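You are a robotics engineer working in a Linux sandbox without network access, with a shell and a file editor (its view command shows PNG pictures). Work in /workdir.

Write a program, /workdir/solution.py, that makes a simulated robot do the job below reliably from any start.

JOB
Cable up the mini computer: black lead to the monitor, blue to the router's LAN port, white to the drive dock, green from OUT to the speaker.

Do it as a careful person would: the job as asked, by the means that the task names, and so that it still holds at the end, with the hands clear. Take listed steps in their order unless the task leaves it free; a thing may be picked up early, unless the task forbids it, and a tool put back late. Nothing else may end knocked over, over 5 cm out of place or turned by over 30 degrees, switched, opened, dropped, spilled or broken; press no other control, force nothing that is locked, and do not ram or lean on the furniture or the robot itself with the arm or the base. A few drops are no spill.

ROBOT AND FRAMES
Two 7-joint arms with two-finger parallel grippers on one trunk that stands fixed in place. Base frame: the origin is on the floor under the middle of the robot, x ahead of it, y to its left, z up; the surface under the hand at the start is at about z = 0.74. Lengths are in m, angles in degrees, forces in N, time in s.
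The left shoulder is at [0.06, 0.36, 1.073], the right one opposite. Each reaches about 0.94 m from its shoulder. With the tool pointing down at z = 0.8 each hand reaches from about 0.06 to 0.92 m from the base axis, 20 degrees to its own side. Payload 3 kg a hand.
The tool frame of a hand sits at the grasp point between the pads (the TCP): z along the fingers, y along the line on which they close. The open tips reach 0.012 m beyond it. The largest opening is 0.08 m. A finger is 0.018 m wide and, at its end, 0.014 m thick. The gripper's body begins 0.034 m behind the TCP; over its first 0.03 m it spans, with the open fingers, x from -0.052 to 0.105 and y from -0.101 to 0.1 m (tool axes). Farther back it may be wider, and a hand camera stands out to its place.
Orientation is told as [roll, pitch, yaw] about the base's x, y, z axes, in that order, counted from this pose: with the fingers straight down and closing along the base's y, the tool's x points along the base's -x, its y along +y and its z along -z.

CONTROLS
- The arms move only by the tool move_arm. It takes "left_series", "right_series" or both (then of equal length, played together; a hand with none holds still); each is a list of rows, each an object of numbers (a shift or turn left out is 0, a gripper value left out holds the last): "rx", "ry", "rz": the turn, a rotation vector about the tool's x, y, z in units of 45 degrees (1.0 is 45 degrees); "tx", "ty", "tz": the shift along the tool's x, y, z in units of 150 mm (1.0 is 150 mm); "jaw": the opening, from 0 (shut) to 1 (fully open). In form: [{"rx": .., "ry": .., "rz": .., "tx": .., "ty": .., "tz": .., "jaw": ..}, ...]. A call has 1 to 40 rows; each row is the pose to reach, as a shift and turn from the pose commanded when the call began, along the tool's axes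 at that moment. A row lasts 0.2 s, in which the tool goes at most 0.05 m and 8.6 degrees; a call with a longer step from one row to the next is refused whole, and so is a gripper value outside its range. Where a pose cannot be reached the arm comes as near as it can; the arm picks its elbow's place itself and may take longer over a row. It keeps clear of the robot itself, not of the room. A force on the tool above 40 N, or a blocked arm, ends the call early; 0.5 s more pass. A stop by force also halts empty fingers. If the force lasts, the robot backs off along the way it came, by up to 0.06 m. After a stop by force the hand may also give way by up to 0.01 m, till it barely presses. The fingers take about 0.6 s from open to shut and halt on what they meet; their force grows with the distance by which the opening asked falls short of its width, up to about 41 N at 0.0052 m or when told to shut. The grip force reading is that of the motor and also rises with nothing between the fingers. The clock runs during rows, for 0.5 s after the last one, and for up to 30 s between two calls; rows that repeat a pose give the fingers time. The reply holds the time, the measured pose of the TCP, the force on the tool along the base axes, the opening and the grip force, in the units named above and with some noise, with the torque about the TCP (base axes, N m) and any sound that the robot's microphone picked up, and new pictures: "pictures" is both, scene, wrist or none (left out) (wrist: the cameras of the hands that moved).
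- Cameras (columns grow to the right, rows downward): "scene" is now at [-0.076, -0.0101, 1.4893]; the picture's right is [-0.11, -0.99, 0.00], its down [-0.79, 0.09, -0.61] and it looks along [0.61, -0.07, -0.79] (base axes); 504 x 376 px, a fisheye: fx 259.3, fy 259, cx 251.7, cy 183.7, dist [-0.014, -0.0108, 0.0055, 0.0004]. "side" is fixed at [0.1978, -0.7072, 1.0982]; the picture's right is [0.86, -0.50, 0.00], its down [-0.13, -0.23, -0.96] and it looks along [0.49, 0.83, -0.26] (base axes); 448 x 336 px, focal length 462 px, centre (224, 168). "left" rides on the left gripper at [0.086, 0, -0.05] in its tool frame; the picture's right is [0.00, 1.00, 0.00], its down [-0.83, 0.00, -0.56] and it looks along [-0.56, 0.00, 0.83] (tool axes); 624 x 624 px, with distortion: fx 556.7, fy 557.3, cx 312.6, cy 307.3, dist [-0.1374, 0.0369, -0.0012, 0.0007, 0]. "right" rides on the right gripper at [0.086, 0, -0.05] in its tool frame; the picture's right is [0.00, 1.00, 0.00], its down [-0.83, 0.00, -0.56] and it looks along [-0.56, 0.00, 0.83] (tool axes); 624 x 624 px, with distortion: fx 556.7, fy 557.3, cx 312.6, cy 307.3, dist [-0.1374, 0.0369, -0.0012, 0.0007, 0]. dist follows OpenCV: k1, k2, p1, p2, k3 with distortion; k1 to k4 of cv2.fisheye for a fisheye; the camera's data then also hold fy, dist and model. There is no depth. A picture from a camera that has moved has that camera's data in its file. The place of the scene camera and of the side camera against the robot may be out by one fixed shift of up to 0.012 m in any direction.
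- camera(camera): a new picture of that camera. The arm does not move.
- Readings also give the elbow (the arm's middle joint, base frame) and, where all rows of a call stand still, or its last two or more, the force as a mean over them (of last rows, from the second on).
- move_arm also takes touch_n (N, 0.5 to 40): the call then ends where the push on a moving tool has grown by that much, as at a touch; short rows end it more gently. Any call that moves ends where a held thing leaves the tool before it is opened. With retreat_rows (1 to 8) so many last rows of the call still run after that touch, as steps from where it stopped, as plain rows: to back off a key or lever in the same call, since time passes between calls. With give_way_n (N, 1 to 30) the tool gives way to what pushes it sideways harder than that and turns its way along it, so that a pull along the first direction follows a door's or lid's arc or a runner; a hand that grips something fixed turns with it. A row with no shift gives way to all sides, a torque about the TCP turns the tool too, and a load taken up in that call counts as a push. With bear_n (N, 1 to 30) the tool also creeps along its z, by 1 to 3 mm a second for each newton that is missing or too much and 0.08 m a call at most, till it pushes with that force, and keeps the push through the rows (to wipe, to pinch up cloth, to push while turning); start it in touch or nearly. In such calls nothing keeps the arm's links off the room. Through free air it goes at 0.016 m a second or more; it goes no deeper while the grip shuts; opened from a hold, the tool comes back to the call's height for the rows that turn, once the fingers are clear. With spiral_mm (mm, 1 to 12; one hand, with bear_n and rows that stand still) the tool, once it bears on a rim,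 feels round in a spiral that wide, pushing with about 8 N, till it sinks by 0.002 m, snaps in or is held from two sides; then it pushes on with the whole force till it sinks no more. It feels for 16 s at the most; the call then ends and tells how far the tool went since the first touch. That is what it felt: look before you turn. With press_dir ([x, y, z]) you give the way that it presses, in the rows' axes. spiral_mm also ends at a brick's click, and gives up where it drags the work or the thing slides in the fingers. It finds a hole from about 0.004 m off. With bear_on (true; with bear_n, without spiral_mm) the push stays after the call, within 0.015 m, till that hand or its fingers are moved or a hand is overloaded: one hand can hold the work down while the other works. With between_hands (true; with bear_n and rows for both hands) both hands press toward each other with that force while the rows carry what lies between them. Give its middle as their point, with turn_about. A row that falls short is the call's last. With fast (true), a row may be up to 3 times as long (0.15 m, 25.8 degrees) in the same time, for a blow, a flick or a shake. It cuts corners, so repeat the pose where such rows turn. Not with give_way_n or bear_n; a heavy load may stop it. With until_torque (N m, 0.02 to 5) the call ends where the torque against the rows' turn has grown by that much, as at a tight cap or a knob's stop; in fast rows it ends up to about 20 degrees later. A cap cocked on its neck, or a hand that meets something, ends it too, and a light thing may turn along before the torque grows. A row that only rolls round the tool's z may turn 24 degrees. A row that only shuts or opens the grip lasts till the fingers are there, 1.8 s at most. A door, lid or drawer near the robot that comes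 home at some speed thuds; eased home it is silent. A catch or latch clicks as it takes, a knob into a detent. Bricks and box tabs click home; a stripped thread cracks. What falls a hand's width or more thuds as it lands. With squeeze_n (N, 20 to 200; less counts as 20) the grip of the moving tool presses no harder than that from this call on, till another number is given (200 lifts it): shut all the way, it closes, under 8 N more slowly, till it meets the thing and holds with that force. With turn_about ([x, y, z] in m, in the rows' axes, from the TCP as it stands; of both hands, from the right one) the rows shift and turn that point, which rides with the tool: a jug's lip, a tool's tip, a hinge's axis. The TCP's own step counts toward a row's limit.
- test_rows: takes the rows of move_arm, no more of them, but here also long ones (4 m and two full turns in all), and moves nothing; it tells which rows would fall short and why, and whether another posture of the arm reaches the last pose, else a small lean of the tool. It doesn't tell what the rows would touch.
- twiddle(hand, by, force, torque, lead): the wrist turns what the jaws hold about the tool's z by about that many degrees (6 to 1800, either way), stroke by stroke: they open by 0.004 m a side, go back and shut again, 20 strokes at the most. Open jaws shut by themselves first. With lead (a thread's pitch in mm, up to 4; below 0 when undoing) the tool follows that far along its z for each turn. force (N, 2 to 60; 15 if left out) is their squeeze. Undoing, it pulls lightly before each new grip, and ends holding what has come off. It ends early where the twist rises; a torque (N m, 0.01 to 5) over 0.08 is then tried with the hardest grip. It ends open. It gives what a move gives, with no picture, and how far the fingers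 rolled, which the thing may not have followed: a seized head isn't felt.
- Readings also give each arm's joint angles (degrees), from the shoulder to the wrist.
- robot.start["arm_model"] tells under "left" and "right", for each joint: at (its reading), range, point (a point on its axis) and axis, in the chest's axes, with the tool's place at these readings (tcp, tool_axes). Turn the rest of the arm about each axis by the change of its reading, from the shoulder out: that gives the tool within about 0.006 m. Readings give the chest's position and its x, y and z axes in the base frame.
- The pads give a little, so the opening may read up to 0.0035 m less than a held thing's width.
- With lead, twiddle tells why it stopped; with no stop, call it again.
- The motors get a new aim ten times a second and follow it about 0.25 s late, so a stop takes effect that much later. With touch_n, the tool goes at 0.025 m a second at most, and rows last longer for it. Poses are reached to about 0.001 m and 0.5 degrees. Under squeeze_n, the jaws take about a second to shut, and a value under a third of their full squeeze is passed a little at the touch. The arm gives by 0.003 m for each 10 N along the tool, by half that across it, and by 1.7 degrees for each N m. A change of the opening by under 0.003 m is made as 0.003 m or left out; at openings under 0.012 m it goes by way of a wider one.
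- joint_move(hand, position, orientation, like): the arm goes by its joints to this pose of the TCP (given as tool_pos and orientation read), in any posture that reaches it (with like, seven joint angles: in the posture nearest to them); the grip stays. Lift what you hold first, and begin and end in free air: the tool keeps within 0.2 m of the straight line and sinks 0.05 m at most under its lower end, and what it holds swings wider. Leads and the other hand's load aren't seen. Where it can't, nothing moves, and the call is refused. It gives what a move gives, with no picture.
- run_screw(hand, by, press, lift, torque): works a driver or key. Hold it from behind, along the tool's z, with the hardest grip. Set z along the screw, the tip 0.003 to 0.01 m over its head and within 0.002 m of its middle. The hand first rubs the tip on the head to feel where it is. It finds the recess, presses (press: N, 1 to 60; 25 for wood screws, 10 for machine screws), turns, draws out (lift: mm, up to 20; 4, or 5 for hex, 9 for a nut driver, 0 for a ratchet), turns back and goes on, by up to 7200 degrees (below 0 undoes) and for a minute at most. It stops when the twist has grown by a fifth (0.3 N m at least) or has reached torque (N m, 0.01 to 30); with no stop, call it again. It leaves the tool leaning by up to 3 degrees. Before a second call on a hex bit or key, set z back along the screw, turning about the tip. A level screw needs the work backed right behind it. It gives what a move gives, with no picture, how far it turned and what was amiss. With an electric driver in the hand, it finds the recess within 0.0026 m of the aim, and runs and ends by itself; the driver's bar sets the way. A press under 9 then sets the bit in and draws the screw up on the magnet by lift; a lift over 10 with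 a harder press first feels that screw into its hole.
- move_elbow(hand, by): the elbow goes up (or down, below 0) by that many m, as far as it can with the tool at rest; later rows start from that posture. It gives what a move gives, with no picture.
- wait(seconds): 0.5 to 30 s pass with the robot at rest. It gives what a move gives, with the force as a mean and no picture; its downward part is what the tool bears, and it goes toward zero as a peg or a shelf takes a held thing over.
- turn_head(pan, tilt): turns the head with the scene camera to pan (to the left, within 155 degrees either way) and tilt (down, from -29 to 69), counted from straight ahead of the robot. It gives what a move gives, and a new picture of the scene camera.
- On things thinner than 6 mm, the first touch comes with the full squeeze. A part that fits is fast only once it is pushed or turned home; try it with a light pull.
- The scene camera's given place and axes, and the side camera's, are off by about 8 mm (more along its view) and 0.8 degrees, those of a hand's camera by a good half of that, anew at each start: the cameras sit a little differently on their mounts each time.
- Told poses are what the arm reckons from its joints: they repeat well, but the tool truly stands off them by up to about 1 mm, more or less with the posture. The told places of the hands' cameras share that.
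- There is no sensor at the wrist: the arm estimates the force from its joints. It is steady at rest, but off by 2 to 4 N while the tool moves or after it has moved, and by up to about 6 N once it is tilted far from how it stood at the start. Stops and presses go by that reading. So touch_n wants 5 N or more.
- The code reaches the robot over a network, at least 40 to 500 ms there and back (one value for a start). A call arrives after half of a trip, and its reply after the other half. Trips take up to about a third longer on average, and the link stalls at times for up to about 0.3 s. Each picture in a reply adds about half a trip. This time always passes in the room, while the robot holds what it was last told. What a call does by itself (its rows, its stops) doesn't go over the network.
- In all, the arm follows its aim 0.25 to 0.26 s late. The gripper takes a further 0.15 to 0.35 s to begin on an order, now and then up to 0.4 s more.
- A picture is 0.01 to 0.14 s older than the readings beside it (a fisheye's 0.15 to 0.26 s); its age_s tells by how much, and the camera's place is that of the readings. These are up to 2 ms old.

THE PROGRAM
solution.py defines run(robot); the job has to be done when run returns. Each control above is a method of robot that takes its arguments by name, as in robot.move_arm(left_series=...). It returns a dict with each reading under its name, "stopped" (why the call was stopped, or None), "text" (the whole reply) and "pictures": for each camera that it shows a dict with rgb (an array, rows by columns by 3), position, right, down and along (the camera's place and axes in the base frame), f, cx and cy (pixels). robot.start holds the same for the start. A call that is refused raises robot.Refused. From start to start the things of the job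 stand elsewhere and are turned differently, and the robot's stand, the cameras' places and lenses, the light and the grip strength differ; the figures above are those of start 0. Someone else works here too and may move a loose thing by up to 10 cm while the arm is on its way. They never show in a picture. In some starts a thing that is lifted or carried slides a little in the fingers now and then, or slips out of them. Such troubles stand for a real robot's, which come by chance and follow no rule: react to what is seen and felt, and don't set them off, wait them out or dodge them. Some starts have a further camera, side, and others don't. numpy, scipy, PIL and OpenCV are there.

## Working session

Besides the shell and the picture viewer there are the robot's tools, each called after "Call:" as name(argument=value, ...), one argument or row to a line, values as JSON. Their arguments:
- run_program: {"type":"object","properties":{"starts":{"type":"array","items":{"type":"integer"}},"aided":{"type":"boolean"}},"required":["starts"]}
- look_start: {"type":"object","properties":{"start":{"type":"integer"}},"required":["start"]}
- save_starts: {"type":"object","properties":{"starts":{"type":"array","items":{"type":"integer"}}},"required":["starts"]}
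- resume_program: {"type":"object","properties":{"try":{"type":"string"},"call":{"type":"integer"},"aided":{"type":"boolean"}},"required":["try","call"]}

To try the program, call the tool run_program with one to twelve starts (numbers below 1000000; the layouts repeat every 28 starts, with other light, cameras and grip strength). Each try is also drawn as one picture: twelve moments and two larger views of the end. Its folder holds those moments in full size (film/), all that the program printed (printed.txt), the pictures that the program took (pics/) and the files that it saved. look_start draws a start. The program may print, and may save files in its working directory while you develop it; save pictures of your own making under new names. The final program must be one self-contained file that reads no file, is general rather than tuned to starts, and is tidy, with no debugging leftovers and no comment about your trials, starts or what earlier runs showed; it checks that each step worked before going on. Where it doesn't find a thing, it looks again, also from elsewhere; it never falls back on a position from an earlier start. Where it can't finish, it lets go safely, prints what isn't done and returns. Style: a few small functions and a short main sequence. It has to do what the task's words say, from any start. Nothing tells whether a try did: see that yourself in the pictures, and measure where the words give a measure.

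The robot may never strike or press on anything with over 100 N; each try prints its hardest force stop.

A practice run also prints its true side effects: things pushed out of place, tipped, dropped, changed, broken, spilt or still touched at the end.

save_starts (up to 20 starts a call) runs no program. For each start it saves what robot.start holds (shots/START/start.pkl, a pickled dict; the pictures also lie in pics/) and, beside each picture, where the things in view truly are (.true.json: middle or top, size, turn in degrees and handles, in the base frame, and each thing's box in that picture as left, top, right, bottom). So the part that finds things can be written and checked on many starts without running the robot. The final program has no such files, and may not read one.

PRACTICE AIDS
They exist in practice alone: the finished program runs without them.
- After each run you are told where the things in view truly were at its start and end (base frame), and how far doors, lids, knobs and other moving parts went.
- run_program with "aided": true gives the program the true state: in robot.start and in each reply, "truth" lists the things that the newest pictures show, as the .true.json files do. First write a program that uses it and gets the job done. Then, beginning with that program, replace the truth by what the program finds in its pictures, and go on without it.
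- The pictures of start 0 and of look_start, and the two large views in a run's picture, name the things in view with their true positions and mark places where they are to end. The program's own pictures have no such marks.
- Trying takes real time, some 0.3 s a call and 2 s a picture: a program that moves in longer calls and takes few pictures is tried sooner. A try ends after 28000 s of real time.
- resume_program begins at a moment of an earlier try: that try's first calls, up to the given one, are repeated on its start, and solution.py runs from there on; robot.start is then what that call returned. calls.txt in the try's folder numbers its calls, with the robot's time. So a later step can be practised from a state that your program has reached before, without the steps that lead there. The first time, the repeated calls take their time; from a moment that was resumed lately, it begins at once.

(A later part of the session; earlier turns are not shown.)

View /workdir/runs/046_start8695/film.png

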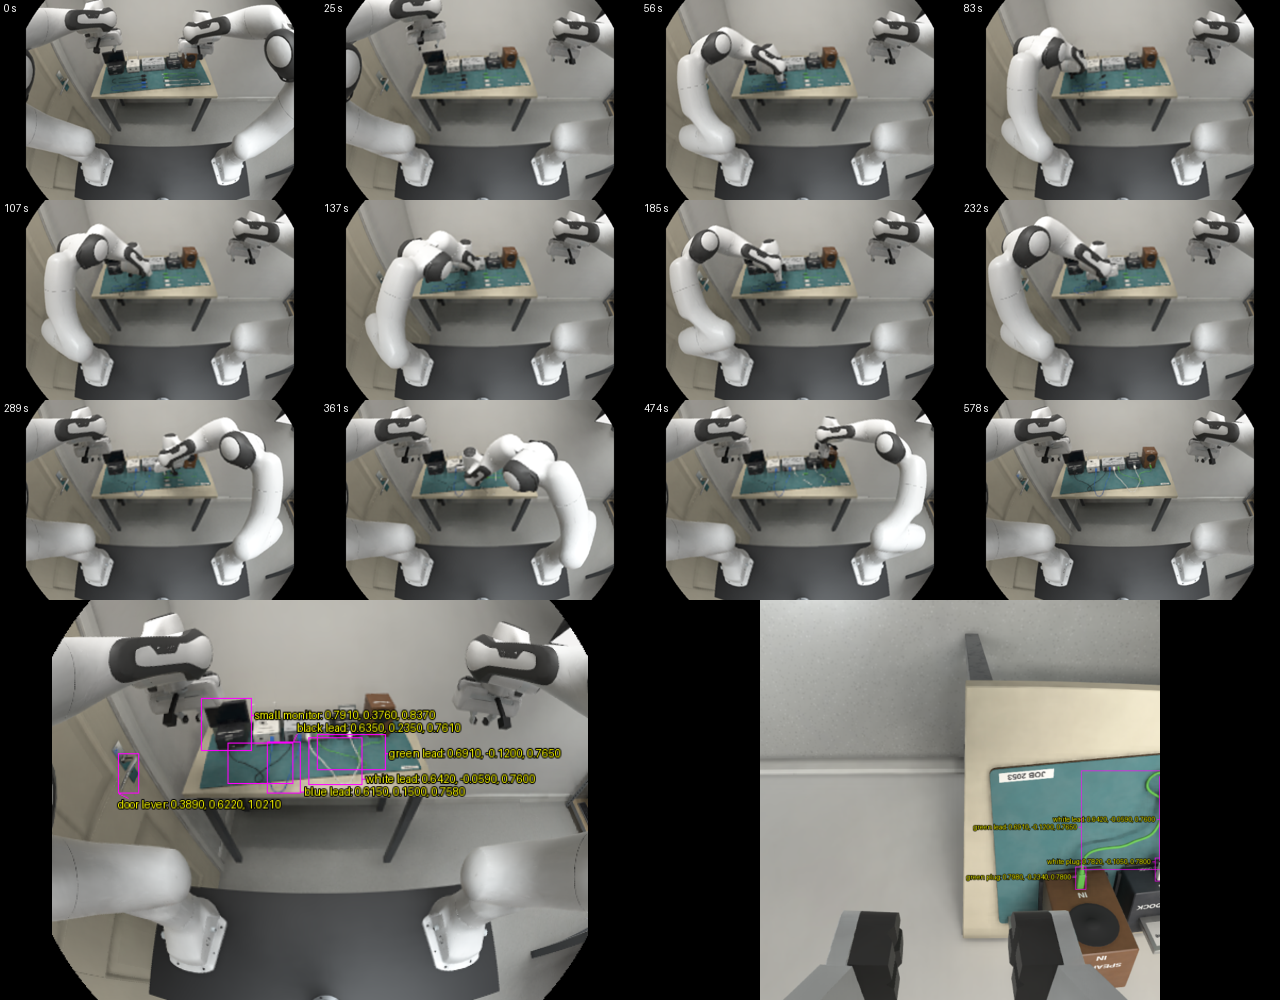

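Call:
run_program(
  starts=[8701,8702,8704,8706,8709,8710,8713,8715],
  aided=false,
)

```text
start 8701: the program ran to its end; ended at 583 s after 352 calls; force stops 0; side effects: none; picture: runs/047_start8701/film.png
truly, at the start (base frame, m): black lead middle [0.679, 0.3, 0.749]; black plug middle [0.707, 0.157, 0.752], turned -177.0 degrees; black plug middle [0.665, 0.155, 0.752], turned -177.0 degrees; blue lead middle [0.603, 0.296, 0.749]; blue plug middle [0.631, 0.151, 0.753], turned -177.0 degrees; blue plug middle [0.589, 0.149, 0.753], turned -177.0 degrees; white lead middle [0.625, -0.153, 0.748]; white plug middle [0.639, -0.008, 0.751], turned 3.0 degrees; white plug middle [0.597, -0.01, 0.751], turned 3.0 degrees; green lead middle [0.7, -0.149, 0.748]; green plug middle [0.714, -0.001, 0.751], turned 3.0 degrees; green plug middle [0.672, -0.004, 0.751], turned 3.0 degrees; router middle [0.811, 0.244, 0.816], turned -87.0 degrees; small monitor middle [0.804, 0.393, 0.837], turned -87.0 degrees; speaker middle [0.834, -0.213, 0.821], turned -87.0 degrees; teal job board middle [0.731, 0.077, 0.766], turned -87.0 degrees
truly, at the end (base frame, m): black lead middle [0.642, 0.262, 0.761]; black plug middle [0.757, 0.145, 0.78], turned -88.0 degrees; black plug middle [0.745, 0.39, 0.78], turned -87.0 degrees; blue lead middle [0.616, 0.175, 0.758]; blue plug middle [0.755, 0.219, 0.78], turned -87.0 degrees; blue plug middle [0.76, 0.111, 0.78], turned -87.0 degrees; white lead middle [0.632, -0.034, 0.76]; white plug middle [0.768, -0.085, 0.78], turned -87.0 degrees; white plug middle [0.76, 0.077, 0.78], turned -87.0 degrees; green lead middle [0.676, -0.096, 0.764]; green plug middle [0.764, 0.043, 0.78], turned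 -87.0 degrees; green plug middle [0.777, -0.215, 0.78], turned -88.0 degrees; door lever middle [0.389, 0.622, 1.021], turned to -0.0 degrees (shut 0.0, open 40.0); small monitor middle [0.805, 0.393, 0.837], turned -87.0 degrees
truly, parts that move: door lever turns from 0 (shut) to 40 (open) degrees: -0 at the start, -0 to -0 on the way, -0 at the end
Trying again, blue lead to computer NET: the blue plug has slid too far in the fingers.
All four leads are plugged in at both ends.

start 8702: the program ran to its end; ended at 537 s after 325 calls; force stops 0; side effects: none; picture: runs/047_start8702/film.png
truly, at the start (base frame, m): black lead middle [0.706, 0.333, 0.749]; black plug middle [0.733, 0.19, 0.752], turned -178.0 degrees; black plug middle [0.691, 0.188, 0.752], turned -178.0 degrees; blue lead middle [0.63, 0.33, 0.749]; blue plug middle [0.657, 0.185, 0.753], turned -178.0 degrees; blue plug middle [0.615, 0.183, 0.753], turned -178.0 degrees; white lead middle [0.648, -0.119, 0.748]; white plug middle [0.664, 0.026, 0.751], turned 2.0 degrees; white plug middle [0.622, 0.024, 0.751], turned 2.0 degrees; green lead middle [0.724, -0.116, 0.748]; green plug middle [0.739, 0.031, 0.751], turned 2.0 degrees; green plug middle [0.698, 0.03, 0.751], turned 2.0 degrees; speaker middle [0.857, -0.181, 0.821], turned -88.0 degrees; drive dock middle [0.852, -0.051, 0.807], turned -88.0 degrees; door lever middle [0.389, 0.672, 1.021], turned to -0.0 degrees (shut 0.0, open 40.0); small monitor middle [0.832, 0.426, 0.837], turned -88.0 degrees
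truly, at the end (base frame, m): black lead middle [0.669, 0.296, 0.761]; black plug middle [0.783, 0.177, 0.78], turned -88.0 degrees; black plug middle [0.773, 0.423, 0.78], turned -87.0 degrees; blue lead middle [0.643, 0.211, 0.758]; blue plug middle [0.782, 0.251, 0.78], turned -87.0 degrees; blue plug middle [0.786, 0.143, 0.78], turned -88.0 degrees; white lead middle [0.656, 0.001, 0.759]; white plug middle [0.792, -0.053, 0.78], turned -88.0 degrees; white plug middle [0.786, 0.109, 0.78], turned -87.0 degrees; green lead middle [0.699, -0.062, 0.764]; green plug middle [0.79, 0.076, 0.78], turned -88.0 degrees; green plug middle [0.8, -0.183, 0.78], turned -88.0 degrees; door lever middle [0.389, 0.672, 1.021], turned to -0.0 degrees (shut 0.0, open 40.0)
truly, parts that move: door lever turns from 0 (shut) to 40 (open) degrees: -0 at the start, -0 to -0 on the way, -0 at the end
All four leads are plugged in at both ends.

start 8704: the program ran to its end; ended at 514 s after 322 calls; force stops 0; side effects: none; picture: runs/047_start8704/film.png
truly, at the start (base frame, m): black lead middle [0.72, 0.289, 0.749]; black plug middle [0.729, 0.144, 0.752], turned 175.0 degrees; black plug middle [0.687, 0.147, 0.752], turned 175.0 degrees; blue lead middle [0.645, 0.295, 0.749]; blue plug middle [0.653, 0.148, 0.753], turned 175.0 degrees; blue plug middle [0.612, 0.151, 0.753], turned 175.0 degrees; white lead middle [0.608, -0.153, 0.748]; white plug middle [0.64, -0.011, 0.751], turned -5.0 degrees; white plug middle [0.599, -0.007, 0.751], turned -5.0 degrees; green lead middle [0.683, -0.159, 0.748]; green plug middle [0.716, -0.014, 0.751], turned -5.0 degrees; green plug middle [0.675, -0.011, 0.751], turned -5.0 degrees; speaker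 middle [0.807, -0.24, 0.821], turned -95.0 degrees; drive dock middle [0.818, -0.11, 0.807], turned -95.0 degrees; door lever middle [0.389, 0.622, 1.021], turned to -0.0 degrees (shut 0.0, open 40.0); teal job board middle [0.744, 0.062, 0.766], turned -95.0 degrees
truly, at the end (base frame, m): black lead middle [0.679, 0.256, 0.761]; black plug middle [0.777, 0.125, 0.78], turned -95.0 degrees; black plug middle [0.798, 0.37, 0.78], turned -94.0 degrees; blue lead middle [0.642, 0.175, 0.758]; blue plug middle [0.785, 0.199, 0.78], turned -94.0 degrees; blue plug middle [0.777, 0.091, 0.78], turned -95.0 degrees; white lead middle [0.63, -0.035, 0.759]; white plug middle [0.758, -0.105, 0.78], turned -95.0 degrees; white plug middle [0.772, 0.057, 0.78], turned -94.0 degrees; green lead middle [0.667, -0.103, 0.764]; green plug middle [0.772, 0.023, 0.78], turned -95.0 degrees; green plug middle [0.75, -0.235, 0.78], turned -95.0 degrees; door lever middle [0.389, 0.622, 1.021], turned to -0.0 degrees (shut 0.0, open 40.0)
truly, parts that move: door lever turns from 0 (shut) to 40 (open) degrees: -0 at the start, -0 to -0 on the way, -0 at the end
All four leads are plugged in at both ends.

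start 8706: the program ran to its end; ended at 611 s after 321 calls; force stops 0; side effects: none; picture: runs/047_start8706/film.png
truly, at the start (base frame, m): black lead middle [0.657, 0.289, 0.749]; black plug middle [0.677, 0.145, 0.752], turned 180.0 degrees; black plug middle [0.635, 0.145, 0.752], turned 180.0 degrees; blue lead middle [0.581, 0.29, 0.749]; blue plug middle [0.601, 0.143, 0.753], turned 180.0 degrees; blue plug middle [0.559, 0.144, 0.753], turned 180.0 degrees; white lead middle [0.578, -0.16, 0.748]; white plug middle [0.6, -0.016, 0.751], turned 0.0 degrees; white plug middle [0.558, -0.015, 0.751], turned 0.0 degrees; green lead middle [0.654, -0.16, 0.748]; green plug middle [0.676, -0.014, 0.751], turned 0.0 degrees; green plug middle [0.634, -0.013, 0.751], turned 0.0 degrees; speaker middle [0.783, -0.231, 0.821], turned -90.0 degrees; small monitor middle [0.787, 0.376, 0.837], turned -90.0 degrees; router middle [0.786, 0.226, 0.816], turned -90.0 degrees; drive dock middle [0.784, -0.101, 0.807], turned -90.0 degrees
truly, at the end (base frame, m): black lead middle [0.617, 0.254, 0.762]; black plug middle [0.726, 0.13, 0.78], turned -91.0 degrees; black plug middle [0.728, 0.376, 0.78], turned -90.0 degrees; blue lead middle [0.593, 0.185, 0.759]; blue plug middle [0.729, 0.204, 0.78], turned -90.0 degrees; blue plug middle [0.728, 0.096, 0.78], turned -91.0 degrees; white lead middle [0.591, -0.041, 0.759]; white plug middle [0.724, -0.1, 0.78], turned -91.0 degrees; white plug middle [0.726, 0.062, 0.78], turned -90.0 degrees; green lead middle [0.632, -0.105, 0.764]; green plug middle [0.728, 0.028, 0.78], turned -91.0 degrees; green plug middle [0.726, -0.231, 0.78], turned -91.0 degrees; door lever middle [0.389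, 0.622, 1.021], turned to -0.0 degrees (shut 0.0, open 40.0); small monitor middle [0.788, 0.375, 0.837], turned -90.0 degrees
truly, parts that move: door lever turns from 0 (shut) to 40 (open) degrees: -0 at the start, -0 to -0 on the way, -0 at the end
All four leads are plugged in at both ends.

start 8709: the program ran to its end; ended at 550 s after 323 calls; force stops 0; side effects: none; picture: runs/047_start8709/film.png
truly, at the start (base frame, m): black lead middle [0.725, 0.283, 0.749]; black plug middle [0.729, 0.137, 0.752], turned 173.0 degrees; black plug middle [0.688, 0.142, 0.752], turned 173.0 degrees; blue lead middle [0.65, 0.292, 0.749]; blue plug middle [0.654, 0.144, 0.753], turned 173.0 degrees; blue plug middle [0.612, 0.149, 0.753], turned 173.0 degrees; white lead middle [0.597, -0.155, 0.748]; white plug middle [0.635, -0.014, 0.751], turned -7.0 degrees; white plug middle [0.593, -0.009, 0.751], turned -7.0 degrees; green lead middle [0.672, -0.164, 0.748]; green plug middle [0.711, -0.02, 0.751], turned -7.0 degrees; green plug middle [0.669, -0.015, 0.751], turned -7.0 degrees; router middle [0.847, 0.205, 0.816], turned -97.0 degrees; small monitor middle [0.865, 0.354, 0.837], turned -97.0 degrees; speaker middle [0.794, -0.248, 0.821], turned -97.0 degrees; door lever middle [0.389, 0.622, 1.021], turned to -0.0 degrees (shut 0.0, open 40.0)
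truly, at the end (base frame, m): black lead middle [0.683, 0.251, 0.761]; black plug middle [0.777, 0.117, 0.78], turned -97.0 degrees; black plug middle [0.805, 0.361, 0.78], turned -96.0 degrees; blue lead middle [0.644, 0.172, 0.758]; blue plug middle [0.787, 0.19, 0.78], turned -97.0 degrees; blue plug middle [0.775, 0.083, 0.78], turned -97.0 degrees; white lead middle [0.624, -0.037, 0.759]; white plug middle [0.749, -0.113, 0.78], turned -97.0 degrees; white plug middle [0.769, 0.049, 0.78], turned -97.0 degrees; green lead middle [0.657, -0.106, 0.763]; green plug middle [0.767, 0.015, 0.78], turned -97.0 degrees; green plug middle [0.737, -0.242, 0.78], turned -97.0 degrees; door lever middle [0.389, 0.622, 1.021], turned to -0.0 degrees (shut 0.0, open 40.0)
truly, parts that move: door lever turns from 0 (shut) to 40 (open) degrees: -0 at the start, -0 to -0 on the way, -0 at the end
All four leads are plugged in at both ends.

start 8710: the program ran to its end; ended at 515 s after 323 calls; force stops 0; side effects: none; picture: runs/047_start8710/film.png
truly, at the start (base frame, m): black lead middle [0.703, 0.307, 0.749]; black plug middle [0.72, 0.162, 0.752], turned 179.0 degrees; black plug middle [0.678, 0.163, 0.752], turned 179.0 degrees; blue lead middle [0.627, 0.309, 0.749]; blue plug middle [0.644, 0.162, 0.753], turned 179.0 degrees; blue plug middle [0.602, 0.163, 0.753], turned 179.0 degrees; white lead middle [0.615, -0.141, 0.748]; white plug middle [0.64, 0.003, 0.751], turned -1.0 degrees; white plug middle [0.598, 0.004, 0.751], turned -1.0 degrees; green lead middle [0.691, -0.143, 0.748]; green plug middle [0.716, 0.004, 0.751], turned -1.0 degrees; green plug middle [0.674, 0.005, 0.751], turned -1.0 degrees; speaker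 middle [0.82, -0.216, 0.821], turned -91.0 degrees; drive dock middle [0.823, -0.086, 0.807], turned -91.0 degrees; door lever middle [0.389, 0.622, 1.021], turned to -0.0 degrees (shut 0.0, open 40.0); router middle [0.831, 0.241, 0.816], turned -91.0 degrees
truly, at the end (base frame, m): black lead middle [0.663, 0.272, 0.761]; black plug middle [0.769, 0.147, 0.78], turned -92.0 degrees; black plug middle [0.775, 0.392, 0.78], turned -91.0 degrees; blue lead middle [0.632, 0.189, 0.758]; blue plug middle [0.773, 0.221, 0.78], turned -91.0 degrees; blue plug middle [0.77, 0.112, 0.78], turned -92.0 degrees; white lead middle [0.631, -0.022, 0.76]; white plug middle [0.763, -0.084, 0.78], turned -92.0 degrees; white plug middle [0.767, 0.079, 0.78], turned -91.0 degrees; green lead middle [0.669, -0.087, 0.764]; green plug middle [0.769, 0.044, 0.78], turned -91.0 degrees; green plug middle [0.763, -0.214, 0.78], turned -92.0 degrees; door lever middle [0.389, 0.622, 1.021], turned to -0.0 degrees (shut 0.0, open 40.0)
truly, parts that move: door lever turns from 0 (shut) to 40 (open) degrees: -0 at the start, -0 to -0 on the way, -0 at the end
All four leads are plugged in at both ends.

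start 8713: the program ran to its end; ended at 519 s after 322 calls; force stops 0; side effects: none; picture: runs/047_start8713/film.png
truly, at the start (base frame, m): black lead middle [0.706, 0.282, 0.749]; black plug middle [0.729, 0.138, 0.752], turned -179.0 degrees; black plug middle [0.687, 0.137, 0.752], turned -179.0 degrees; blue lead middle [0.63, 0.281, 0.749]; blue plug middle [0.653, 0.135, 0.753], turned -179.0 degrees; blue plug middle [0.611, 0.134, 0.753], turned -179.0 degrees; white lead middle [0.636, -0.169, 0.748]; white plug middle [0.656, -0.024, 0.751], turned 1.0 degrees; white plug middle [0.614, -0.025, 0.751], turned 1.0 degrees; green lead middle [0.712, -0.168, 0.748]; green plug middle [0.731, -0.021, 0.751], turned 1.0 degrees; green plug middle [0.69, -0.021, 0.751], turned 1.0 degrees; speaker middle [0.844, -0.236, 0.821], turned -89.0 degrees; drive dock middle [0.842, -0.106, 0.807], turned -89.0 degrees; teal job board middle [0.751, 0.058, 0.766], turned -89.0 degrees; door lever middle [0.389, 0.622, 1.021], turned to -0.0 degrees (shut 0.0, open 40.0)
truly, at the end (base frame, m): black lead middle [0.669, 0.245, 0.761]; black plug middle [0.779, 0.124, 0.78], turned -89.0 degrees; black plug middle [0.775, 0.37, 0.78], turned -89.0 degrees; blue lead middle [0.64, 0.162, 0.758]; blue plug middle [0.78, 0.198, 0.78], turned -89.0 degrees; blue plug middle [0.781, 0.09, 0.78], turned -90.0 degrees; white lead middle [0.647, -0.049, 0.759]; white plug middle [0.782, -0.106, 0.78], turned -89.0 degrees; white plug middle [0.78, 0.056, 0.78], turned -89.0 degrees; green lead middle [0.69, -0.113, 0.764]; green plug middle [0.783, 0.022, 0.78], turned -89.0 degrees; green plug middle [0.786, -0.236, 0.78], turned -90.0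 degrees; door lever middle [0.389, 0.622, 1.021], turned to -0.0 degrees (shut 0.0, open 40.0)
truly, parts that move: door lever turns from 0 (shut) to 40 (open) degrees: -0 at the start, -0 to -0 on the way, -0 at the end
All four leads are plugged in at both ends.

start 8715: the program ran to its end; ended at 532 s after 326 calls; force stops 0; side effects: none; picture: runs/047_start8715/film.png
truly, at the start (base frame, m): black lead middle [0.713, 0.304, 0.749]; black plug middle [0.738, 0.16, 0.752], turned -178.0 degrees; black plug middle [0.696, 0.159, 0.752], turned -178.0 degrees; blue lead middle [0.637, 0.301, 0.749]; blue plug middle [0.662, 0.156, 0.753], turned -178.0 degrees; blue plug middle [0.62, 0.155, 0.753], turned -178.0 degrees; white lead middle [0.649, -0.148, 0.748]; white plug middle [0.666, -0.003, 0.751], turned 2.0 degrees; white plug middle [0.624, -0.004, 0.751], turned 2.0 degrees; green lead middle [0.725, -0.146, 0.748]; green plug middle [0.742, 0.001, 0.751], turned 2.0 degrees; green plug middle [0.7, 0.0, 0.751], turned 2.0 degrees; speaker middle [0.857, -0.212, 0.821], turned -88.0 degrees; drive dock middle [0.853, -0.082, 0.807], turned -88.0 degrees; door lever middle [0.389, 0.672, 1.021], turned to -0.0 degrees (shut 0.0, open 40.0)
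truly, at the end (base frame, m): black lead middle [0.675, 0.266, 0.761]; black plug middle [0.787, 0.147, 0.78], turned -89.0 degrees; black plug middle [0.781, 0.392, 0.78], turned -88.0 degrees; blue lead middle [0.648, 0.183, 0.758]; blue plug middle [0.787, 0.221, 0.78], turned -88.0 degrees; blue plug middle [0.79, 0.113, 0.78], turned -89.0 degrees; white lead middle [0.658, -0.029, 0.759]; white plug middle [0.793, -0.084, 0.78], turned -88.0 degrees; white plug middle [0.789, 0.079, 0.78], turned -88.0 degrees; green lead middle [0.702, -0.093, 0.763]; green plug middle [0.793, 0.045, 0.78], turned -88.0 degrees; green plug middle [0.8, -0.214, 0.78], turned -89.0 degrees; door lever middle [0.389, 0.672, 1.021], turned to -0.0 degrees (shut 0.0, open 40.0)
truly, parts that move: door lever turns from 0 (shut) to 40 (open) degrees: -0 at the start, -0 to -0 on the way, -0 at the end
All four leads are plugged in at both ends.
```

Call:
run_program(
  starts=[8718,8720,8724,8725,8728,8731,8733,8735],
  aided=false,
)

```text
start 8718: the program ran to its end; ended at 616 s after 347 calls; force stops 0; side effects: none; picture: runs/048_start8718/film.png
truly, at the start (base frame, m): black lead middle [0.662, 0.249, 0.749]; black plug middle [0.684, 0.105, 0.752], turned -180.0 degrees; black plug middle [0.642, 0.104, 0.752], turned -180.0 degrees; blue lead middle [0.586, 0.248, 0.749]; blue plug middle [0.608, 0.102, 0.753], turned -180.0 degrees; blue plug middle [0.566, 0.102, 0.753], turned -180.0 degrees; white lead middle [0.589, -0.202, 0.748]; white plug middle [0.609, -0.057, 0.751], turned 0.0 degrees; white plug middle [0.567, -0.057, 0.751], turned 0.0 degrees; green lead middle [0.665, -0.201, 0.748]; green plug middle [0.685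, -0.054, 0.751], turned 0.0 degrees; green plug middle [0.643, -0.054, 0.751], turned 0.0 degrees; speaker middle [0.795, -0.27, 0.821], turned -90.0 degrees; drive dock middle [0.794, -0.14, 0.807], turned -90.0 degrees; door lever middle [0.389, 0.572, 1.021], turned to -0.0 degrees (shut 0.0, open 40.0); small monitor middle [0.791, 0.337, 0.837], turned -90.0 degrees
truly, at the end (base frame, m): black lead middle [0.622, 0.212, 0.761]; black plug middle [0.733, 0.09, 0.78], turned -91.0 degrees; black plug middle [0.731, 0.336, 0.78], turned -89.0 degrees; blue lead middle [0.596, 0.134, 0.758]; blue plug middle [0.734, 0.165, 0.78], turned -90.0 degrees; blue plug middle [0.736, 0.056, 0.78], turned -90.0 degrees; white lead middle [0.6, -0.08, 0.759]; white plug middle [0.735, -0.14, 0.78], turned -89.0 degrees; white plug middle [0.734, 0.022, 0.78], turned -89.0 degrees; green lead middle [0.645, -0.145, 0.764]; green plug middle [0.737, -0.012, 0.78], turned -90.0 degrees; green plug middle [0.738, -0.27, 0.78], turned -90.0 degrees; door lever middle [0.389, 0.572, 1.021], turned to -0.0 degrees (shut 0.0, open 40.0); small monitor middle [0.792, 0.337, 0.837], turned -90.0 degrees; speaker middle [0.797, -0.27, 0.821], turned -89.0 degrees
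truly, parts that move: door lever turns from 0 (shut) to 40 (open) degrees: -0 at the start, -0 to -0 on the way, -0 at the end
All four leads are plugged in at both ends.

start 8720: the program ran to its end; ended at 551 s after 347 calls; force stops 0; side effects: none; picture: runs/048_start8720/film.png
truly, at the start (base frame, m): black lead middle [0.721, 0.225, 0.749]; black plug middle [0.726, 0.079, 0.752], turned 174.0 degrees; black plug middle [0.684, 0.084, 0.752], turned 174.0 degrees; blue lead middle [0.645, 0.233, 0.749]; blue plug middle [0.65, 0.085, 0.753], turned 174.0 degrees; blue plug middle [0.608, 0.09, 0.753], turned 174.0 degrees; white lead middle [0.595, -0.214, 0.748]; white plug middle [0.632, -0.073, 0.751], turned -6.0 degrees; white plug middle [0.591, -0.068, 0.751], turned -6.0 degrees; green lead middle [0.671, -0.222, 0.748]; green plug middle [0.708, -0.079, 0.751], turned -6.0 degrees; green plug middle [0.667, -0.074, 0.751], turned -6.0 degrees; speaker middle [0.793, -0.306, 0.821], turned -96.0 degrees; drive dock middle [0.807, -0.177, 0.807], turned -96.0 degrees; door lever middle [0.389, 0.572, 1.021], turned to -0.0 degrees (shut 0.0, open 40.0); teal job board middle [0.738, -0.003, 0.766], turned -96.0 degrees
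truly, at the end (base frame, m): black lead middle [0.679, 0.194, 0.761]; black plug middle [0.773, 0.06, 0.78], turned -97.0 degrees; black plug middle [0.801, 0.304, 0.78], turned -96.0 degrees; blue lead middle [0.641, 0.115, 0.758]; blue plug middle [0.783, 0.132, 0.78], turned -96.0 degrees; blue plug middle [0.772, 0.025, 0.78], turned -97.0 degrees; white lead middle [0.622, -0.096, 0.759]; white plug middle [0.748, -0.171, 0.78], turned -96.0 degrees; white plug middle [0.766, -0.008, 0.78], turned -96.0 degrees; green lead middle [0.655, -0.164, 0.763]; green plug middle [0.765, -0.042, 0.78], turned -97.0 degrees; green plug middle [0.736, -0.3, 0.78], turned -97.0 degrees; door lever middle [0.389, 0.572, 1.021], turned to -0.0 degrees (shut 0.0, open 40.0); speaker middle [0.794, -0.306, 0.821], turned -96.0 degrees
truly, parts that move: door lever turns from 0 (shut) to 40 (open) degrees: -0 at the start, -0 to -0 on the way, -0 at the end
All four leads are plugged in at both ends.

start 8724: the program ran to its end; ended at 563 s after 322 calls; force stops 0; side effects: none; picture: runs/048_start8724/film.png
truly, at the start (base frame, m): black lead middle [0.716, 0.276, 0.749]; black plug middle [0.734, 0.131, 0.752], turned 179.0 degrees; black plug middle [0.692, 0.132, 0.752], turned 179.0 degrees; blue lead middle [0.64, 0.277, 0.749]; blue plug middle [0.658, 0.13, 0.753], turned 179.0 degrees; blue plug middle [0.616, 0.131, 0.753], turned 179.0 degrees; white lead middle [0.633, -0.173, 0.748]; white plug middle [0.656, -0.029, 0.751], turned -1.0 degrees; white plug middle [0.614, -0.028, 0.751], turned -1.0 degrees; green lead middle [0.709, -0.174, 0.748]; green plug middle [0.732, -0.027, 0.751], turned -1.0 degrees; green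 plug middle [0.69, -0.027, 0.751], turned -1.0 degrees; speaker middle [0.838, -0.246, 0.821], turned -91.0 degrees; drive dock middle [0.84, -0.116, 0.807], turned -91.0 degrees; door lever middle [0.389, 0.622, 1.021], turned to -0.0 degrees (shut 0.0, open 40.0); teal job board middle [0.754, 0.05, 0.766], turned -91.0 degrees
truly, at the end (base frame, m): black lead middle [0.676, 0.24, 0.761]; black plug middle [0.784, 0.116, 0.78], turned -91.0 degrees; black plug middle [0.787, 0.361, 0.78], turned -90.0 degrees; blue lead middle [0.646, 0.157, 0.758]; blue plug middle [0.787, 0.189, 0.78], turned -91.0 degrees; blue plug middle [0.785, 0.082, 0.78], turned -91.0 degrees; white lead middle [0.647, -0.055, 0.76]; white plug middle [0.78, -0.116, 0.78], turned -91.0 degrees; white plug middle [0.783, 0.048, 0.78], turned -91.0 degrees; green lead middle [0.687, -0.12, 0.764]; green plug middle [0.785, 0.014, 0.78], turned -91.0 degrees; green plug middle [0.78, -0.246, 0.78], turned -91.0 degrees; door lever middle [0.389, 0.622, 1.021], turned to -0.0 degrees (shut 0.0, open 40.0)
truly, parts that move: door lever turns from 0 (shut) to 40 (open) degrees: -0 at the start, -0 to -0 on the way, -0 at the end
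All four leads are plugged in at both ends.

start 8725: the program ran to its end; ended at 535 s after 322 calls; force stops 0; side effects: none; picture: runs/048_start8725/film.png
truly, at the start (base frame, m): black lead middle [0.712, 0.27, 0.749]; black plug middle [0.734, 0.126, 0.752], turned -179.0 degrees; black plug middle [0.692, 0.126, 0.752], turned -180.0 degrees; blue lead middle [0.636, 0.269, 0.749]; blue plug middle [0.658, 0.123, 0.753], turned -180.0 degrees; blue plug middle [0.616, 0.123, 0.753], turned -180.0 degrees; white lead middle [0.639, -0.18, 0.748]; white plug middle [0.659, -0.036, 0.751], turned 0.0 degrees; white plug middle [0.617, -0.036, 0.751], turned 0.0 degrees; green lead middle [0.715, -0.18, 0.748]; green plug middle [0.735, -0.033, 0.751], turned 0.0 degrees; green plug middle [0.693, -0.033, 0.751], turned 0.0 degrees; speaker middle [0.846, -0.249, 0.821], turned -90.0 degrees; drive dock middle [0.845, -0.119, 0.807], turned -90.0 degrees; door lever middle [0.389, 0.622, 1.021], turned to -0.0 degrees (shut 0.0, open 40.0); teal job board middle [0.756, 0.046, 0.766], turned -90.0 degrees
truly, at the end (base frame, m): black lead middle [0.674, 0.234, 0.761]; black plug middle [0.783, 0.112, 0.78], turned -91.0 degrees; black plug middle [0.781, 0.358, 0.78], turned -89.0 degrees; blue lead middle [0.645, 0.15, 0.758]; blue plug middle [0.785, 0.186, 0.78], turned -90.0 degrees; blue plug middle [0.786, 0.078, 0.78], turned -90.0 degrees; white lead middle [0.652, -0.062, 0.76]; white plug middle [0.785, -0.119, 0.78], turned -89.0 degrees; white plug middle [0.784, 0.044, 0.78], turned -89.0 degrees; green lead middle [0.691, -0.125, 0.764]; green plug middle [0.787, 0.01, 0.78], turned -89.0 degrees; green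 plug middle [0.789, -0.249, 0.78], turned -90.0 degrees; door lever middle [0.389, 0.622, 1.021], turned to -0.0 degrees (shut 0.0, open 40.0)
truly, parts that move: door lever turns from 0 (shut) to 40 (open) degrees: -0 at the start, -0 to -0 on the way, -0 at the end
All four leads are plugged in at both ends.

start 8728: the program ran to its end; ended at 592 s after 364 calls; force stops 0; side effects: none; picture: runs/048_start8728/film.png
truly, at the start (base frame, m): black lead middle [0.688, 0.213, 0.749]; black plug middle [0.701, 0.068, 0.752], turned 177.0 degrees; black plug middle [0.659, 0.07, 0.752], turned 177.0 degrees; blue lead middle [0.612, 0.217, 0.749]; blue plug middle [0.625, 0.07, 0.753], turned 177.0 degrees; blue plug middle [0.583, 0.073, 0.753], turned 177.0 degrees; white lead middle [0.586, -0.231, 0.748]; white plug middle [0.615, -0.089, 0.751], turned -3.0 degrees; white plug middle [0.574, -0.086, 0.751], turned -3.0 degrees; green lead middle [0.662, -0.236, 0.748]; green plug middle [0.691, -0.09, 0.751], turned -3.0 degrees; green plug middle [0.65, -0.088, 0.751], turned -3.0 degrees; door lever middle [0.389, 0.572, 1.021], turned to -0.0 degrees (shut 0.0, open 40.0); speaker middle [0.788, -0.313, 0.821], turned -93.0 degrees; small monitor middle [0.823, 0.293, 0.837], turned -93.0 degrees; drive dock middle [0.795, -0.183, 0.807], turned -93.0 degrees
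truly, at the end (base frame, m): black lead middle [0.647, 0.18, 0.761]; black plug middle [0.749, 0.051, 0.78], turned -94.0 degrees; black plug middle [0.763, 0.296, 0.78], turned -93.0 degrees; blue lead middle [0.613, 0.098, 0.758]; blue plug middle [0.755, 0.124, 0.78], turned -93.0 degrees; blue plug middle [0.749, 0.017, 0.78], turned -94.0 degrees; white lead middle [0.606, -0.113, 0.76]; white plug middle [0.736, -0.18, 0.78], turned -93.0 degrees; white plug middle [0.745, -0.017, 0.78], turned -93.0 degrees; green lead middle [0.643, -0.179, 0.764]; green plug middle [0.746, -0.051, 0.78], turned -93.0 degrees; green plug middle [0.731, -0.31, 0.78], turned -93.0 degrees; door lever middle [0.389, 0.572, 1.021], turned to -0.0 degrees (shut 0.0, open 40.0); speaker middle [0.789, -0.313, 0.821], turned -93.0 degrees
truly, parts that move: door lever turns from 0 (shut) to 40 (open) degrees: -0 at the start, -0 to -0 on the way, -0 at the end
Trying again, black lead to computer VIDEO: the left arm did not get there (stopped in row 6 (left hand): the held thing left the tool; the commanded pose is now the measured one).
All four leads are plugged in at both ends.

start 8731: the program ran to its end; ended at 537 s after 320 calls; force stops 0; side effects: none; picture: runs/048_start8731/film.png
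truly, at the start (base frame, m): black lead middle [0.7, 0.268, 0.749]; black plug middle [0.722, 0.124, 0.752], turned -180.0 degrees; black plug middle [0.68, 0.123, 0.752], turned -180.0 degrees; blue lead middle [0.624, 0.267, 0.749]; blue plug middle [0.646, 0.121, 0.753], turned -180.0 degrees; blue plug middle [0.604, 0.121, 0.753], turned -180.0 degrees; white lead middle [0.628, -0.183, 0.748]; white plug middle [0.648, -0.038, 0.751], turned 0.0 degrees; white plug middle [0.606, -0.038, 0.751], turned 0.0 degrees; green lead middle [0.704, -0.182, 0.748]; green plug middle [0.724, -0.035, 0.751], turned 0.0 degrees; green plug middle [0.682, -0.035, 0.751], turned 0.0 degrees; speaker middle [0.834, -0.251, 0.821], turned -90.0 degrees; small monitor middle [0.829, 0.356, 0.837], turned -90.0 degrees; door lever middle [0.389, 0.622, 1.021], turned to -0.0 degrees (shut 0.0, open 40.0); drive dock middle [0.833, -0.121, 0.807], turned -90.0 degrees
truly, at the end (base frame, m): black lead middle [0.662, 0.232, 0.761]; black plug middle [0.772, 0.11, 0.78], turned -91.0 degrees; black plug middle [0.77, 0.356, 0.78], turned -89.0 degrees; blue lead middle [0.634, 0.149, 0.758]; blue plug middle [0.773, 0.184, 0.78], turned -89.0 degrees; blue plug middle [0.774, 0.076, 0.78], turned -90.0 degrees; white lead middle [0.639, -0.062, 0.76]; white plug middle [0.774, -0.121, 0.78], turned -89.0 degrees; white plug middle [0.772, 0.042, 0.78], turned -89.0 degrees; green lead middle [0.681, -0.126, 0.764]; green plug middle [0.775, 0.008, 0.78], turned -90.0 degrees; green plug middle [0.777, -0.251, 0.78], turned -90.0 degrees; door lever middle [0.389, 0.622, 1.021], turned to -0.0 degrees (shut 0.0, open 40.0)
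truly, parts that move: door lever turns from 0 (shut) to 40 (open) degrees: -0 at the start, -0 to -0 on the way, -0 at the end
All four leads are plugged in at both ends.

start 8733: the program ran to its end; ended at 581 s after 324 calls; force stops 0; side effects: none; picture: runs/048_start8733/film.png
truly, at the start (base frame, m): black lead middle [0.693, 0.284, 0.749]; black plug middle [0.728, 0.142, 0.752], turned -175.0 degrees; black plug middle [0.686, 0.138, 0.752], turned -175.0 degrees; blue lead middle [0.618, 0.277, 0.749]; blue plug middle [0.652, 0.133, 0.753], turned -175.0 degrees; blue plug middle [0.61, 0.129, 0.753], turned -175.0 degrees; white lead middle [0.66, -0.171, 0.748]; white plug middle [0.667, -0.025, 0.751], turned 5.0 degrees; white plug middle [0.625, -0.029, 0.751], turned 5.0 degrees; green lead middle [0.735, -0.164, 0.748]; green plug middle [0.743, -0.016, 0.751], turned 5.0 degrees; green plug middle [0.701, -0.019, 0.751], turned 5.0 degrees; speaker middle [0.872, -0.221, 0.821], turned -85.0 degrees; drive dock middle [0.859, -0.092, 0.807], turned -85.0 degrees; router middle [0.828, 0.234, 0.816], turned -85.0 degrees; small monitor middle [0.814, 0.383, 0.837], turned -85.0 degrees
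truly, at the end (base frame, m): black lead middle [0.659, 0.244, 0.761]; black plug middle [0.778, 0.132, 0.78], turned -85.0 degrees; black plug middle [0.755, 0.377, 0.78], turned -84.0 degrees; blue lead middle [0.637, 0.158, 0.758]; blue plug middle [0.773, 0.206, 0.78], turned -84.0 degrees; blue plug middle [0.783, 0.099, 0.78], turned -85.0 degrees; white lead middle [0.661, -0.051, 0.759]; white plug middle [0.8, -0.097, 0.78], turned -84.0 degrees; white plug middle [0.785, 0.065, 0.78], turned -85.0 degrees; green lead middle [0.708, -0.111, 0.764]; green plug middle [0.79, 0.031, 0.78], turned -84.0 degrees; green plug middle [0.815, -0.227, 0.78], turned -85.0 degrees; door lever middle [0.389, 0.622, 1.021], turned to -0.0 degrees (shut 0.0, open 40.0)
truly, parts that move: door lever turns from 0 (shut) to 40 (open) degrees: -0 at the start, -0 to -0 on the way, -0 at the end
All four leads are plugged in at both ends.

start 8735: the program ran to its end; ended at 525 s after 321 calls; force stops 0; side effects: none; picture: runs/048_start8735/film.png
truly, at the start (base frame, m): black lead middle [0.686, 0.309, 0.749]; black plug middle [0.701, 0.164, 0.752], turned 177.0 degrees; black plug middle [0.659, 0.165, 0.752], turned 177.0 degrees; blue lead middle [0.61, 0.312, 0.749]; blue plug middle [0.625, 0.165, 0.753], turned 177.0 degrees; blue plug middle [0.583, 0.167, 0.753], turned 177.0 degrees; white lead middle [0.59, -0.137, 0.748]; white plug middle [0.618, 0.006, 0.751], turned -3.0 degrees; white plug middle [0.576, 0.008, 0.751], turned -3.0 degrees; green lead middle [0.666, -0.141, 0.748]; green plug middle [0.694, 0.005, 0.751], turned -3.0 degrees; green plug middle [0.652, 0.007, 0.751], turned -3.0 degrees; speaker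 middle [0.793, -0.216, 0.821], turned -93.0 degrees; door lever middle [0.389, 0.622, 1.021], turned to -0.0 degrees (shut 0.0, open 40.0); small monitor middle [0.82, 0.39, 0.837], turned -93.0 degrees; router middle [0.813, 0.24, 0.816], turned -93.0 degrees
truly, at the end (base frame, m): black lead middle [0.646, 0.275, 0.761]; black plug middle [0.749, 0.147, 0.78], turned -93.0 degrees; black plug middle [0.76, 0.393, 0.78], turned -92.0 degrees; blue lead middle [0.613, 0.193, 0.758]; blue plug middle [0.755, 0.221, 0.78], turned -93.0 degrees; blue plug middle [0.75, 0.113, 0.78], turned -93.0 degrees; white lead middle [0.609, -0.019, 0.76]; white plug middle [0.739, -0.083, 0.78], turned -93.0 degrees; white plug middle [0.746, 0.079, 0.78], turned -92.0 degrees; green lead middle [0.646, -0.085, 0.764]; green plug middle [0.747, 0.045, 0.78], turned -93.0 degrees; green plug middle [0.736, -0.214, 0.78], turned -93.0 degrees; door lever middle [0.389, 0.622, 1.021], turned to -0.0 degrees (shut 0.0, open 40.0)
truly, parts that move: door lever turns from 0 (shut) to 40 (open) degrees: -0 at the start, -0 to -0 on the way, -0 at the end
All four leads are plugged in at both ends.
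```

```bash
cd /workdir && cat > dep5.py <<'EOF'
import numpy as np
# order monitor, VIDEO, LAN, NET, dock, USB, speaker, OUT
D={
8701:[(0.745,0.39),(0.757,0.145),(0.755,0.219),(0.76,0.111),(0.768,-0.085),(0.76,0.077),(0.777,-0.215),(0.764,0.043)],
8702:[(0.773,0.423),(0.783,0.177),(0.782,0.251),(0.786,0.143),(0.792,-0.053),(0.786,0.109),(0.8,-0.183),(0.79,0.076)],
8704:[(0.798,0.37),(0.777,0.125),(0.785,0.199),(0.777,0.091),(0.758,-0.105),(0.772,0.057),(0.75,-0.235),(0.772,0.023)],
8706:[(0.728,0.376),(0.726,0.13),(0.729,0.204),(0.728,0.096),(0.724,-0.1),(0.726,0.062),(0.726,-0.231),(0.728,0.028)],
8709:[(0.805,0.361),(0.777,0.117),(0.787,0.19),(0.775,0.083),(0.749,-0.113),(0.769,0.049),(0.737,-0.242),(0.767,0.015)],
8710:[(0.775,0.392),(0.769,0.147),(0.773,0.221),(0.77,0.112),(0.763,-0.084),(0.767,0.079),(0.763,-0.214),(0.769,0.044)],
8713:[(0.775,0.37),(0.779,0.124),(0.78,0.198),(0.781,0.09),(0.782,-0.106),(0.78,0.056),(0.786,-0.236),(0.783,0.022)],
8715:[(0.781,0.392),(0.787,0.147),(0.787,0.221),(0.79,0.113),(0.793,-0.084),(0.789,0.079),(0.8,-0.214),(0.793,0.045)],
8718:[(0.731,0.336),(0.733,0.09),(0.734,0.165),(0.736,0.056),(0.735,-0.14),(0.734,0.022),(0.738,-0.27),(0.737,-0.012)],
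8720:[(0.801,0.304),(0.773,0.06),(0.783,0.132),(0.772,0.025),(0.748,-0.171),(0.766,-0.008),(0.736,-0.3),(0.765,-0.042)],
8724:[(0.787,0.361),(0.784,0.116),(0.787,0.189),(0.785,0.082),(0.78,-0.116),(0.783,0.048),(0.78,-0.246),(0.785,0.014)],
8725:[(0.781,0.358),(0.783,0.112),(0.785,0.186),(0.786,0.078),(0.785,-0.119),(0.784,0.044),(0.789,-0.249),(0.787,0.01)],
8728:[(0.763,0.296),(0.749,0.051),(0.755,0.124),(0.749,0.017),(0.736,-0.18),(0.745,-0.017),(0.731,-0.31),(0.746,-0.051)],
8731:[(0.77,0.356),(0.772,0.11),(0.773,0.184),(0.774,0.076),(0.774,-0.121),(0.772,0.042),(0.777,-0.251),(0.775,0.008)],
8733:[(0.755,0.377),(0.778,0.132),(0.773,0.206),(0.783,0.099),(0.8,-0.097),(0.785,0.065),(0.815,-0.227),(0.79,0.031)],
8735:[(0.76,0.393),(0.749,0.147),(0.755,0.221),(0.75,0.113),(0.739,-0.083),(0.746,0.079),(0.736,-0.214),(0.747,0.045)]}
home=np.array([8.5,8.5,12,12,8.5,8.5,13.5,13.5])/2; ys=np.array([312,66,140,32,-165,-2,-295,-36])
for k,p in D.items():
    p=np.array(p)*1000; a=np.arctan(np.polyfit(p[:,1],p[:,0]-home,1)[0])
    d=p@[np.cos(a),-np.sin(a)]-home; y=p@[np.sin(a),np.cos(a)]-ys
    print(k,'depth off',np.round(d-np.median(d),1),'worst y',round(abs(y-np.median(y)).max(),1))
EOF
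python3 dep5.py
python3 - <<'EOF'
import glob,re
for r in sorted(glob.glob('/workdir/runs/04[78]_*')):
    C=[l.split() for l in open(r+'/calls.txt') if re.match(r'\d+ ',l)]
    s='';n=0
    for c in C:
        if c[3]=='camera': s+=(f'{n}' if n>3 else '')+'c'; n=0
        else: n+=1
    print(r[-4:],s)
EOF
md5sum solution.py runs/04[678]_*/solution.py | cut -c1-32 | sort | uniq -c; grep -n '#' solution.py | grep -v -- '-----' | cut -c1-170
```

```text
8701 depth off [ 0.1  0.2  0.  -0.2 -0.  -0.1  0.2 -0.3] worst y 0.8
8702 depth off [-0.1 -0.   0.2 -0.1 -0.3  0.3  0.   0.4] worst y 0.7
8704 depth off [ 0.1 -0.5 -0.5  0.5 -0.4  0.1 -0.1  0.5] worst y 0.4
8706 depth off [-0.3 -0.4  0.3  0.2 -0.5  0.2  0.  -0. ] worst y 1.0
8709 depth off [-0.4  0.3 -0.   0.5 -0.6  0.3  0.  -0.2] worst y 0.4
8710 depth off [-0.  -0.   0.4  0.1 -0.3 -0.3  0.4  0. ] worst y 0.9
8713 depth off [-0.5  0.1  0.3 -0.1 -0.1  0.1 -0.4  0.2] worst y 1.0
8715 depth off [ 0.3 -0.3 -0.   0.  -0.5 -0.1  0.5  0.5] worst y 0.9
8718 depth off [-0.2 -0.1 -0.3  0.9  0.1  0.4 -0.4  0.6] worst y 1.0
8720 depth off [ 0.2 -0.6 -0.4  0.5  0.1 -0.1 -0.1  0.2] worst y 0.7
8724 depth off [-0.8  0.1  0.2 -0.1 -0.2  0.2 -0.6  0.2] worst y 0.5
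8725 depth off [-0.3 -0.4  0.4  0.5 -0.4 -0.   0.   0.2] worst y 0.0
8728 depth off [-0.  -0.1  0.   0.1  0.  -0.2 -0.1  0.2] worst y 0.5
8731 depth off [ 0.   0.1 -0.   0.1  0.4 -0.4 -0.1 -0.1] worst y 0.0
8733 depth off [ 0.1 -0.2  0.  -0.1 -0.   0.4  0.1 -0.4] worst y 0.7
8735 depth off [-0.  -0.1  0.8  0.6  0.  -0.1  0.3 -0.1] worst y 0.7
8701 ccccccccccccccccc8ccc10cccc8ccc10cccc8ccc10cccc8ccc8ccc8ccc10cccc8ccc10cccc8ccc10cccc8ccc11cccc11ccc8ccc10ccccccccc
8702 ccccccccccccccccc8ccc10cccc8ccc10cccc8ccc10cccc8ccc10cccc8ccc10cccc8ccc10ccccc8ccc10cccc10ccc8ccc10ccccccccc
8704 ccccccccccccccccc8ccc10cccc8ccc10cccc8ccc10cccc8ccc10cccc8ccc10cccc8ccc10cccc8ccc10cccc10ccc8ccc10ccccccccc
8706 ccccccccccccccccc8ccc10cccc8ccc10cccc8ccc10cccc8ccc10cccc8ccc10cccc8ccc10cccc8ccc10cccc10ccc8ccc10ccccccccc
8709 ccccccccccccccccc8ccc10cccc8ccc10cccc8ccc11cccc8ccc10cccc8ccc10cccc8ccc10cccc8ccc10cccc10ccc8ccc10ccccccccc
8710 ccccccccccccccccc8ccc10cccc8ccc10cccc8ccc10cccc8ccc10cccc8ccc10cccc8ccc10cccc8ccc10cccc10ccc8ccc10ccccccccc
8713 ccccccccccccccccc8ccc10cccc8ccc10cccc8ccc10cccc8ccc10cccc8ccc10cccc8ccc10cccc8ccc10cccc10ccc8ccc10ccccccccc
8715 ccccccccccccccccc11ccc10cccc8ccc10cccc8ccc10cccc8ccc10cccc8ccc10cccc8ccc10cccc8ccc10cccc11ccc8ccc10ccccccccc
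8718 ccccccccccccccccc8ccc10cccc8ccc10cccc8ccc10cccc8ccc10cccc8ccc10cccc8ccc10cccc8ccc10cccc10ccc8ccc7ccc11c11ccccccccc
8720 ccccccccccccccccc8ccc10cccc8ccc7ccc10cccc8ccc10cccc8ccc7ccc11cccc8ccc10cccc8ccc10cccc8ccc10cccc10ccc8ccc10ccccccccc
8724 ccccccccccccccccc8ccc10cccc8ccc10cccc8ccc10cccc8ccc10cccc8ccc10cccc8ccc10cccc8ccc10cccc10ccc8ccc10ccccccccc
8725 ccccccccccccccccc8ccc10cccc8ccc10cccc8ccc10cccc8ccc10cccc8ccc10cccc8ccc10cccc8ccc10cccc10ccc8ccc10ccccccccc
8728 ccccccccccccccccc8ccc7ccc10cccc11ccc10ccc8ccc10cccc8ccc10cccc8ccc10cccc8ccc10cccc8ccc10cccc8ccc10cccc10ccc8ccc10ccccccccc
8731 ccccccccccccccccc8ccc10cccc8ccc10cccc8ccc10cccc8ccc10cccc8ccc10cccc8ccc10cccc8ccc10cccc10ccc8ccc10ccccccccc
8733 ccccccccccccccccc8ccc10cccc8ccc10cccc8ccc10cccc8ccc10cccc8ccc10cccc8ccc10cccc8cccc10cccc10ccc8ccc10ccccccccc
8735 ccccccccccccccccc8ccc10cccc8ccc10cccc8ccc10cccc8ccc10cccc8ccc10cccc8ccc10cccc8ccc10cccc10ccc8ccc10ccccccccc
     29 21d742958ef62b554b7f04f358aa2710
20:Socket = namedtuple("Socket", "y width height")          # height 0: a round hole
36:# nose: length, width, height; hue: the weights of log red, green and blue that set the plug off from the mat
44:SEATED = -0.0015                              # a plug whose body looks further out than this is not home
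46:DEVICES = [(0.26, 0.364, 0.062), (0.11, 0.214, 0.062), (-0.09, 0.09, 0.062),      # y from, y to, height
230:HUE_ON_TABLE = dict.fromkeys((WHITE_HUE, METAL_HUE), (-2.5, 0, 2.5))      # against beige instead of teal
232:# how far a guessed pose may be off: along x, y, z and about x, y, z
263:    if nose:                                  # its sides mirror the mat, so that only its top shows
311:    x = np.zeros(4 + 2 * len(views))          # the change of pose, then a small shift for each further view
365:        self.plugs, self.faint = [], []       # faint: where a plug fits so poorly that it may be a bend in a cord
388:    thick[sizes[blobs, cv2.CC_STAT_AREA] > 2500] = 0           # far too large: the floor or a device
390:    thick[~on_mat(MAT_GRID)] /= 4                              # tried last
433:    lattice(0.021 * ACROSS, np.linspace(-0.088, 0.088, 23), [-0.034]),             # the gripper's body
435:    lattice([-0.052, -0.04, -0.029], 0.018 * ACROSS, [-0.045, -0.082]),            # the box on its far side
436:    lattice([0.095], 0.021 * ACROSS, [-0.049]),                                    # the camera
457:    box((-0.007, -0.35, -1), (0, 0.37, 0.008)),                                    # the cradles' lips
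458:    box((0.06, -0.35, -1), (0.1, 0.37, 0.2))]                                      # screen, aerials, drive
481:        self.used = {}                        # the sockets that a plug was pushed into, and by which arm
482:        self.home = {}                        # those in which it was heard to snap home, and how deep it first looked
483:        self.pushes = Counter()               # how often the plug in each socket was pushed again
484:        self.doubted = []                     # places where a plug seemed to lie but could not be taken
485:        self.tried = []                       # places where the fingers were sent to take a plug
486:        self.left_at = None                   # where a loose plug last left the fingers
508:        self.lead = self.held = None          # the lead in the fingers, and its plug's pose in the tool frame
662:Grasp = namedtuple("Grasp", "cost arm pose opening firm")      # firm: good for plugging in, not just for shifting
770:        cost += 8 * max(count_near(arm.notes.tried, pose[:3, 3], 0.02) - 1, 0)      # not the same spot over and over
846:    if arm.read("finger_gap") < lead.width + 0.004:           # the jaws have turned it into line
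1087:    for _ in range(5):                        # handling one lead may unplug another: go round until nothing needs doing
```

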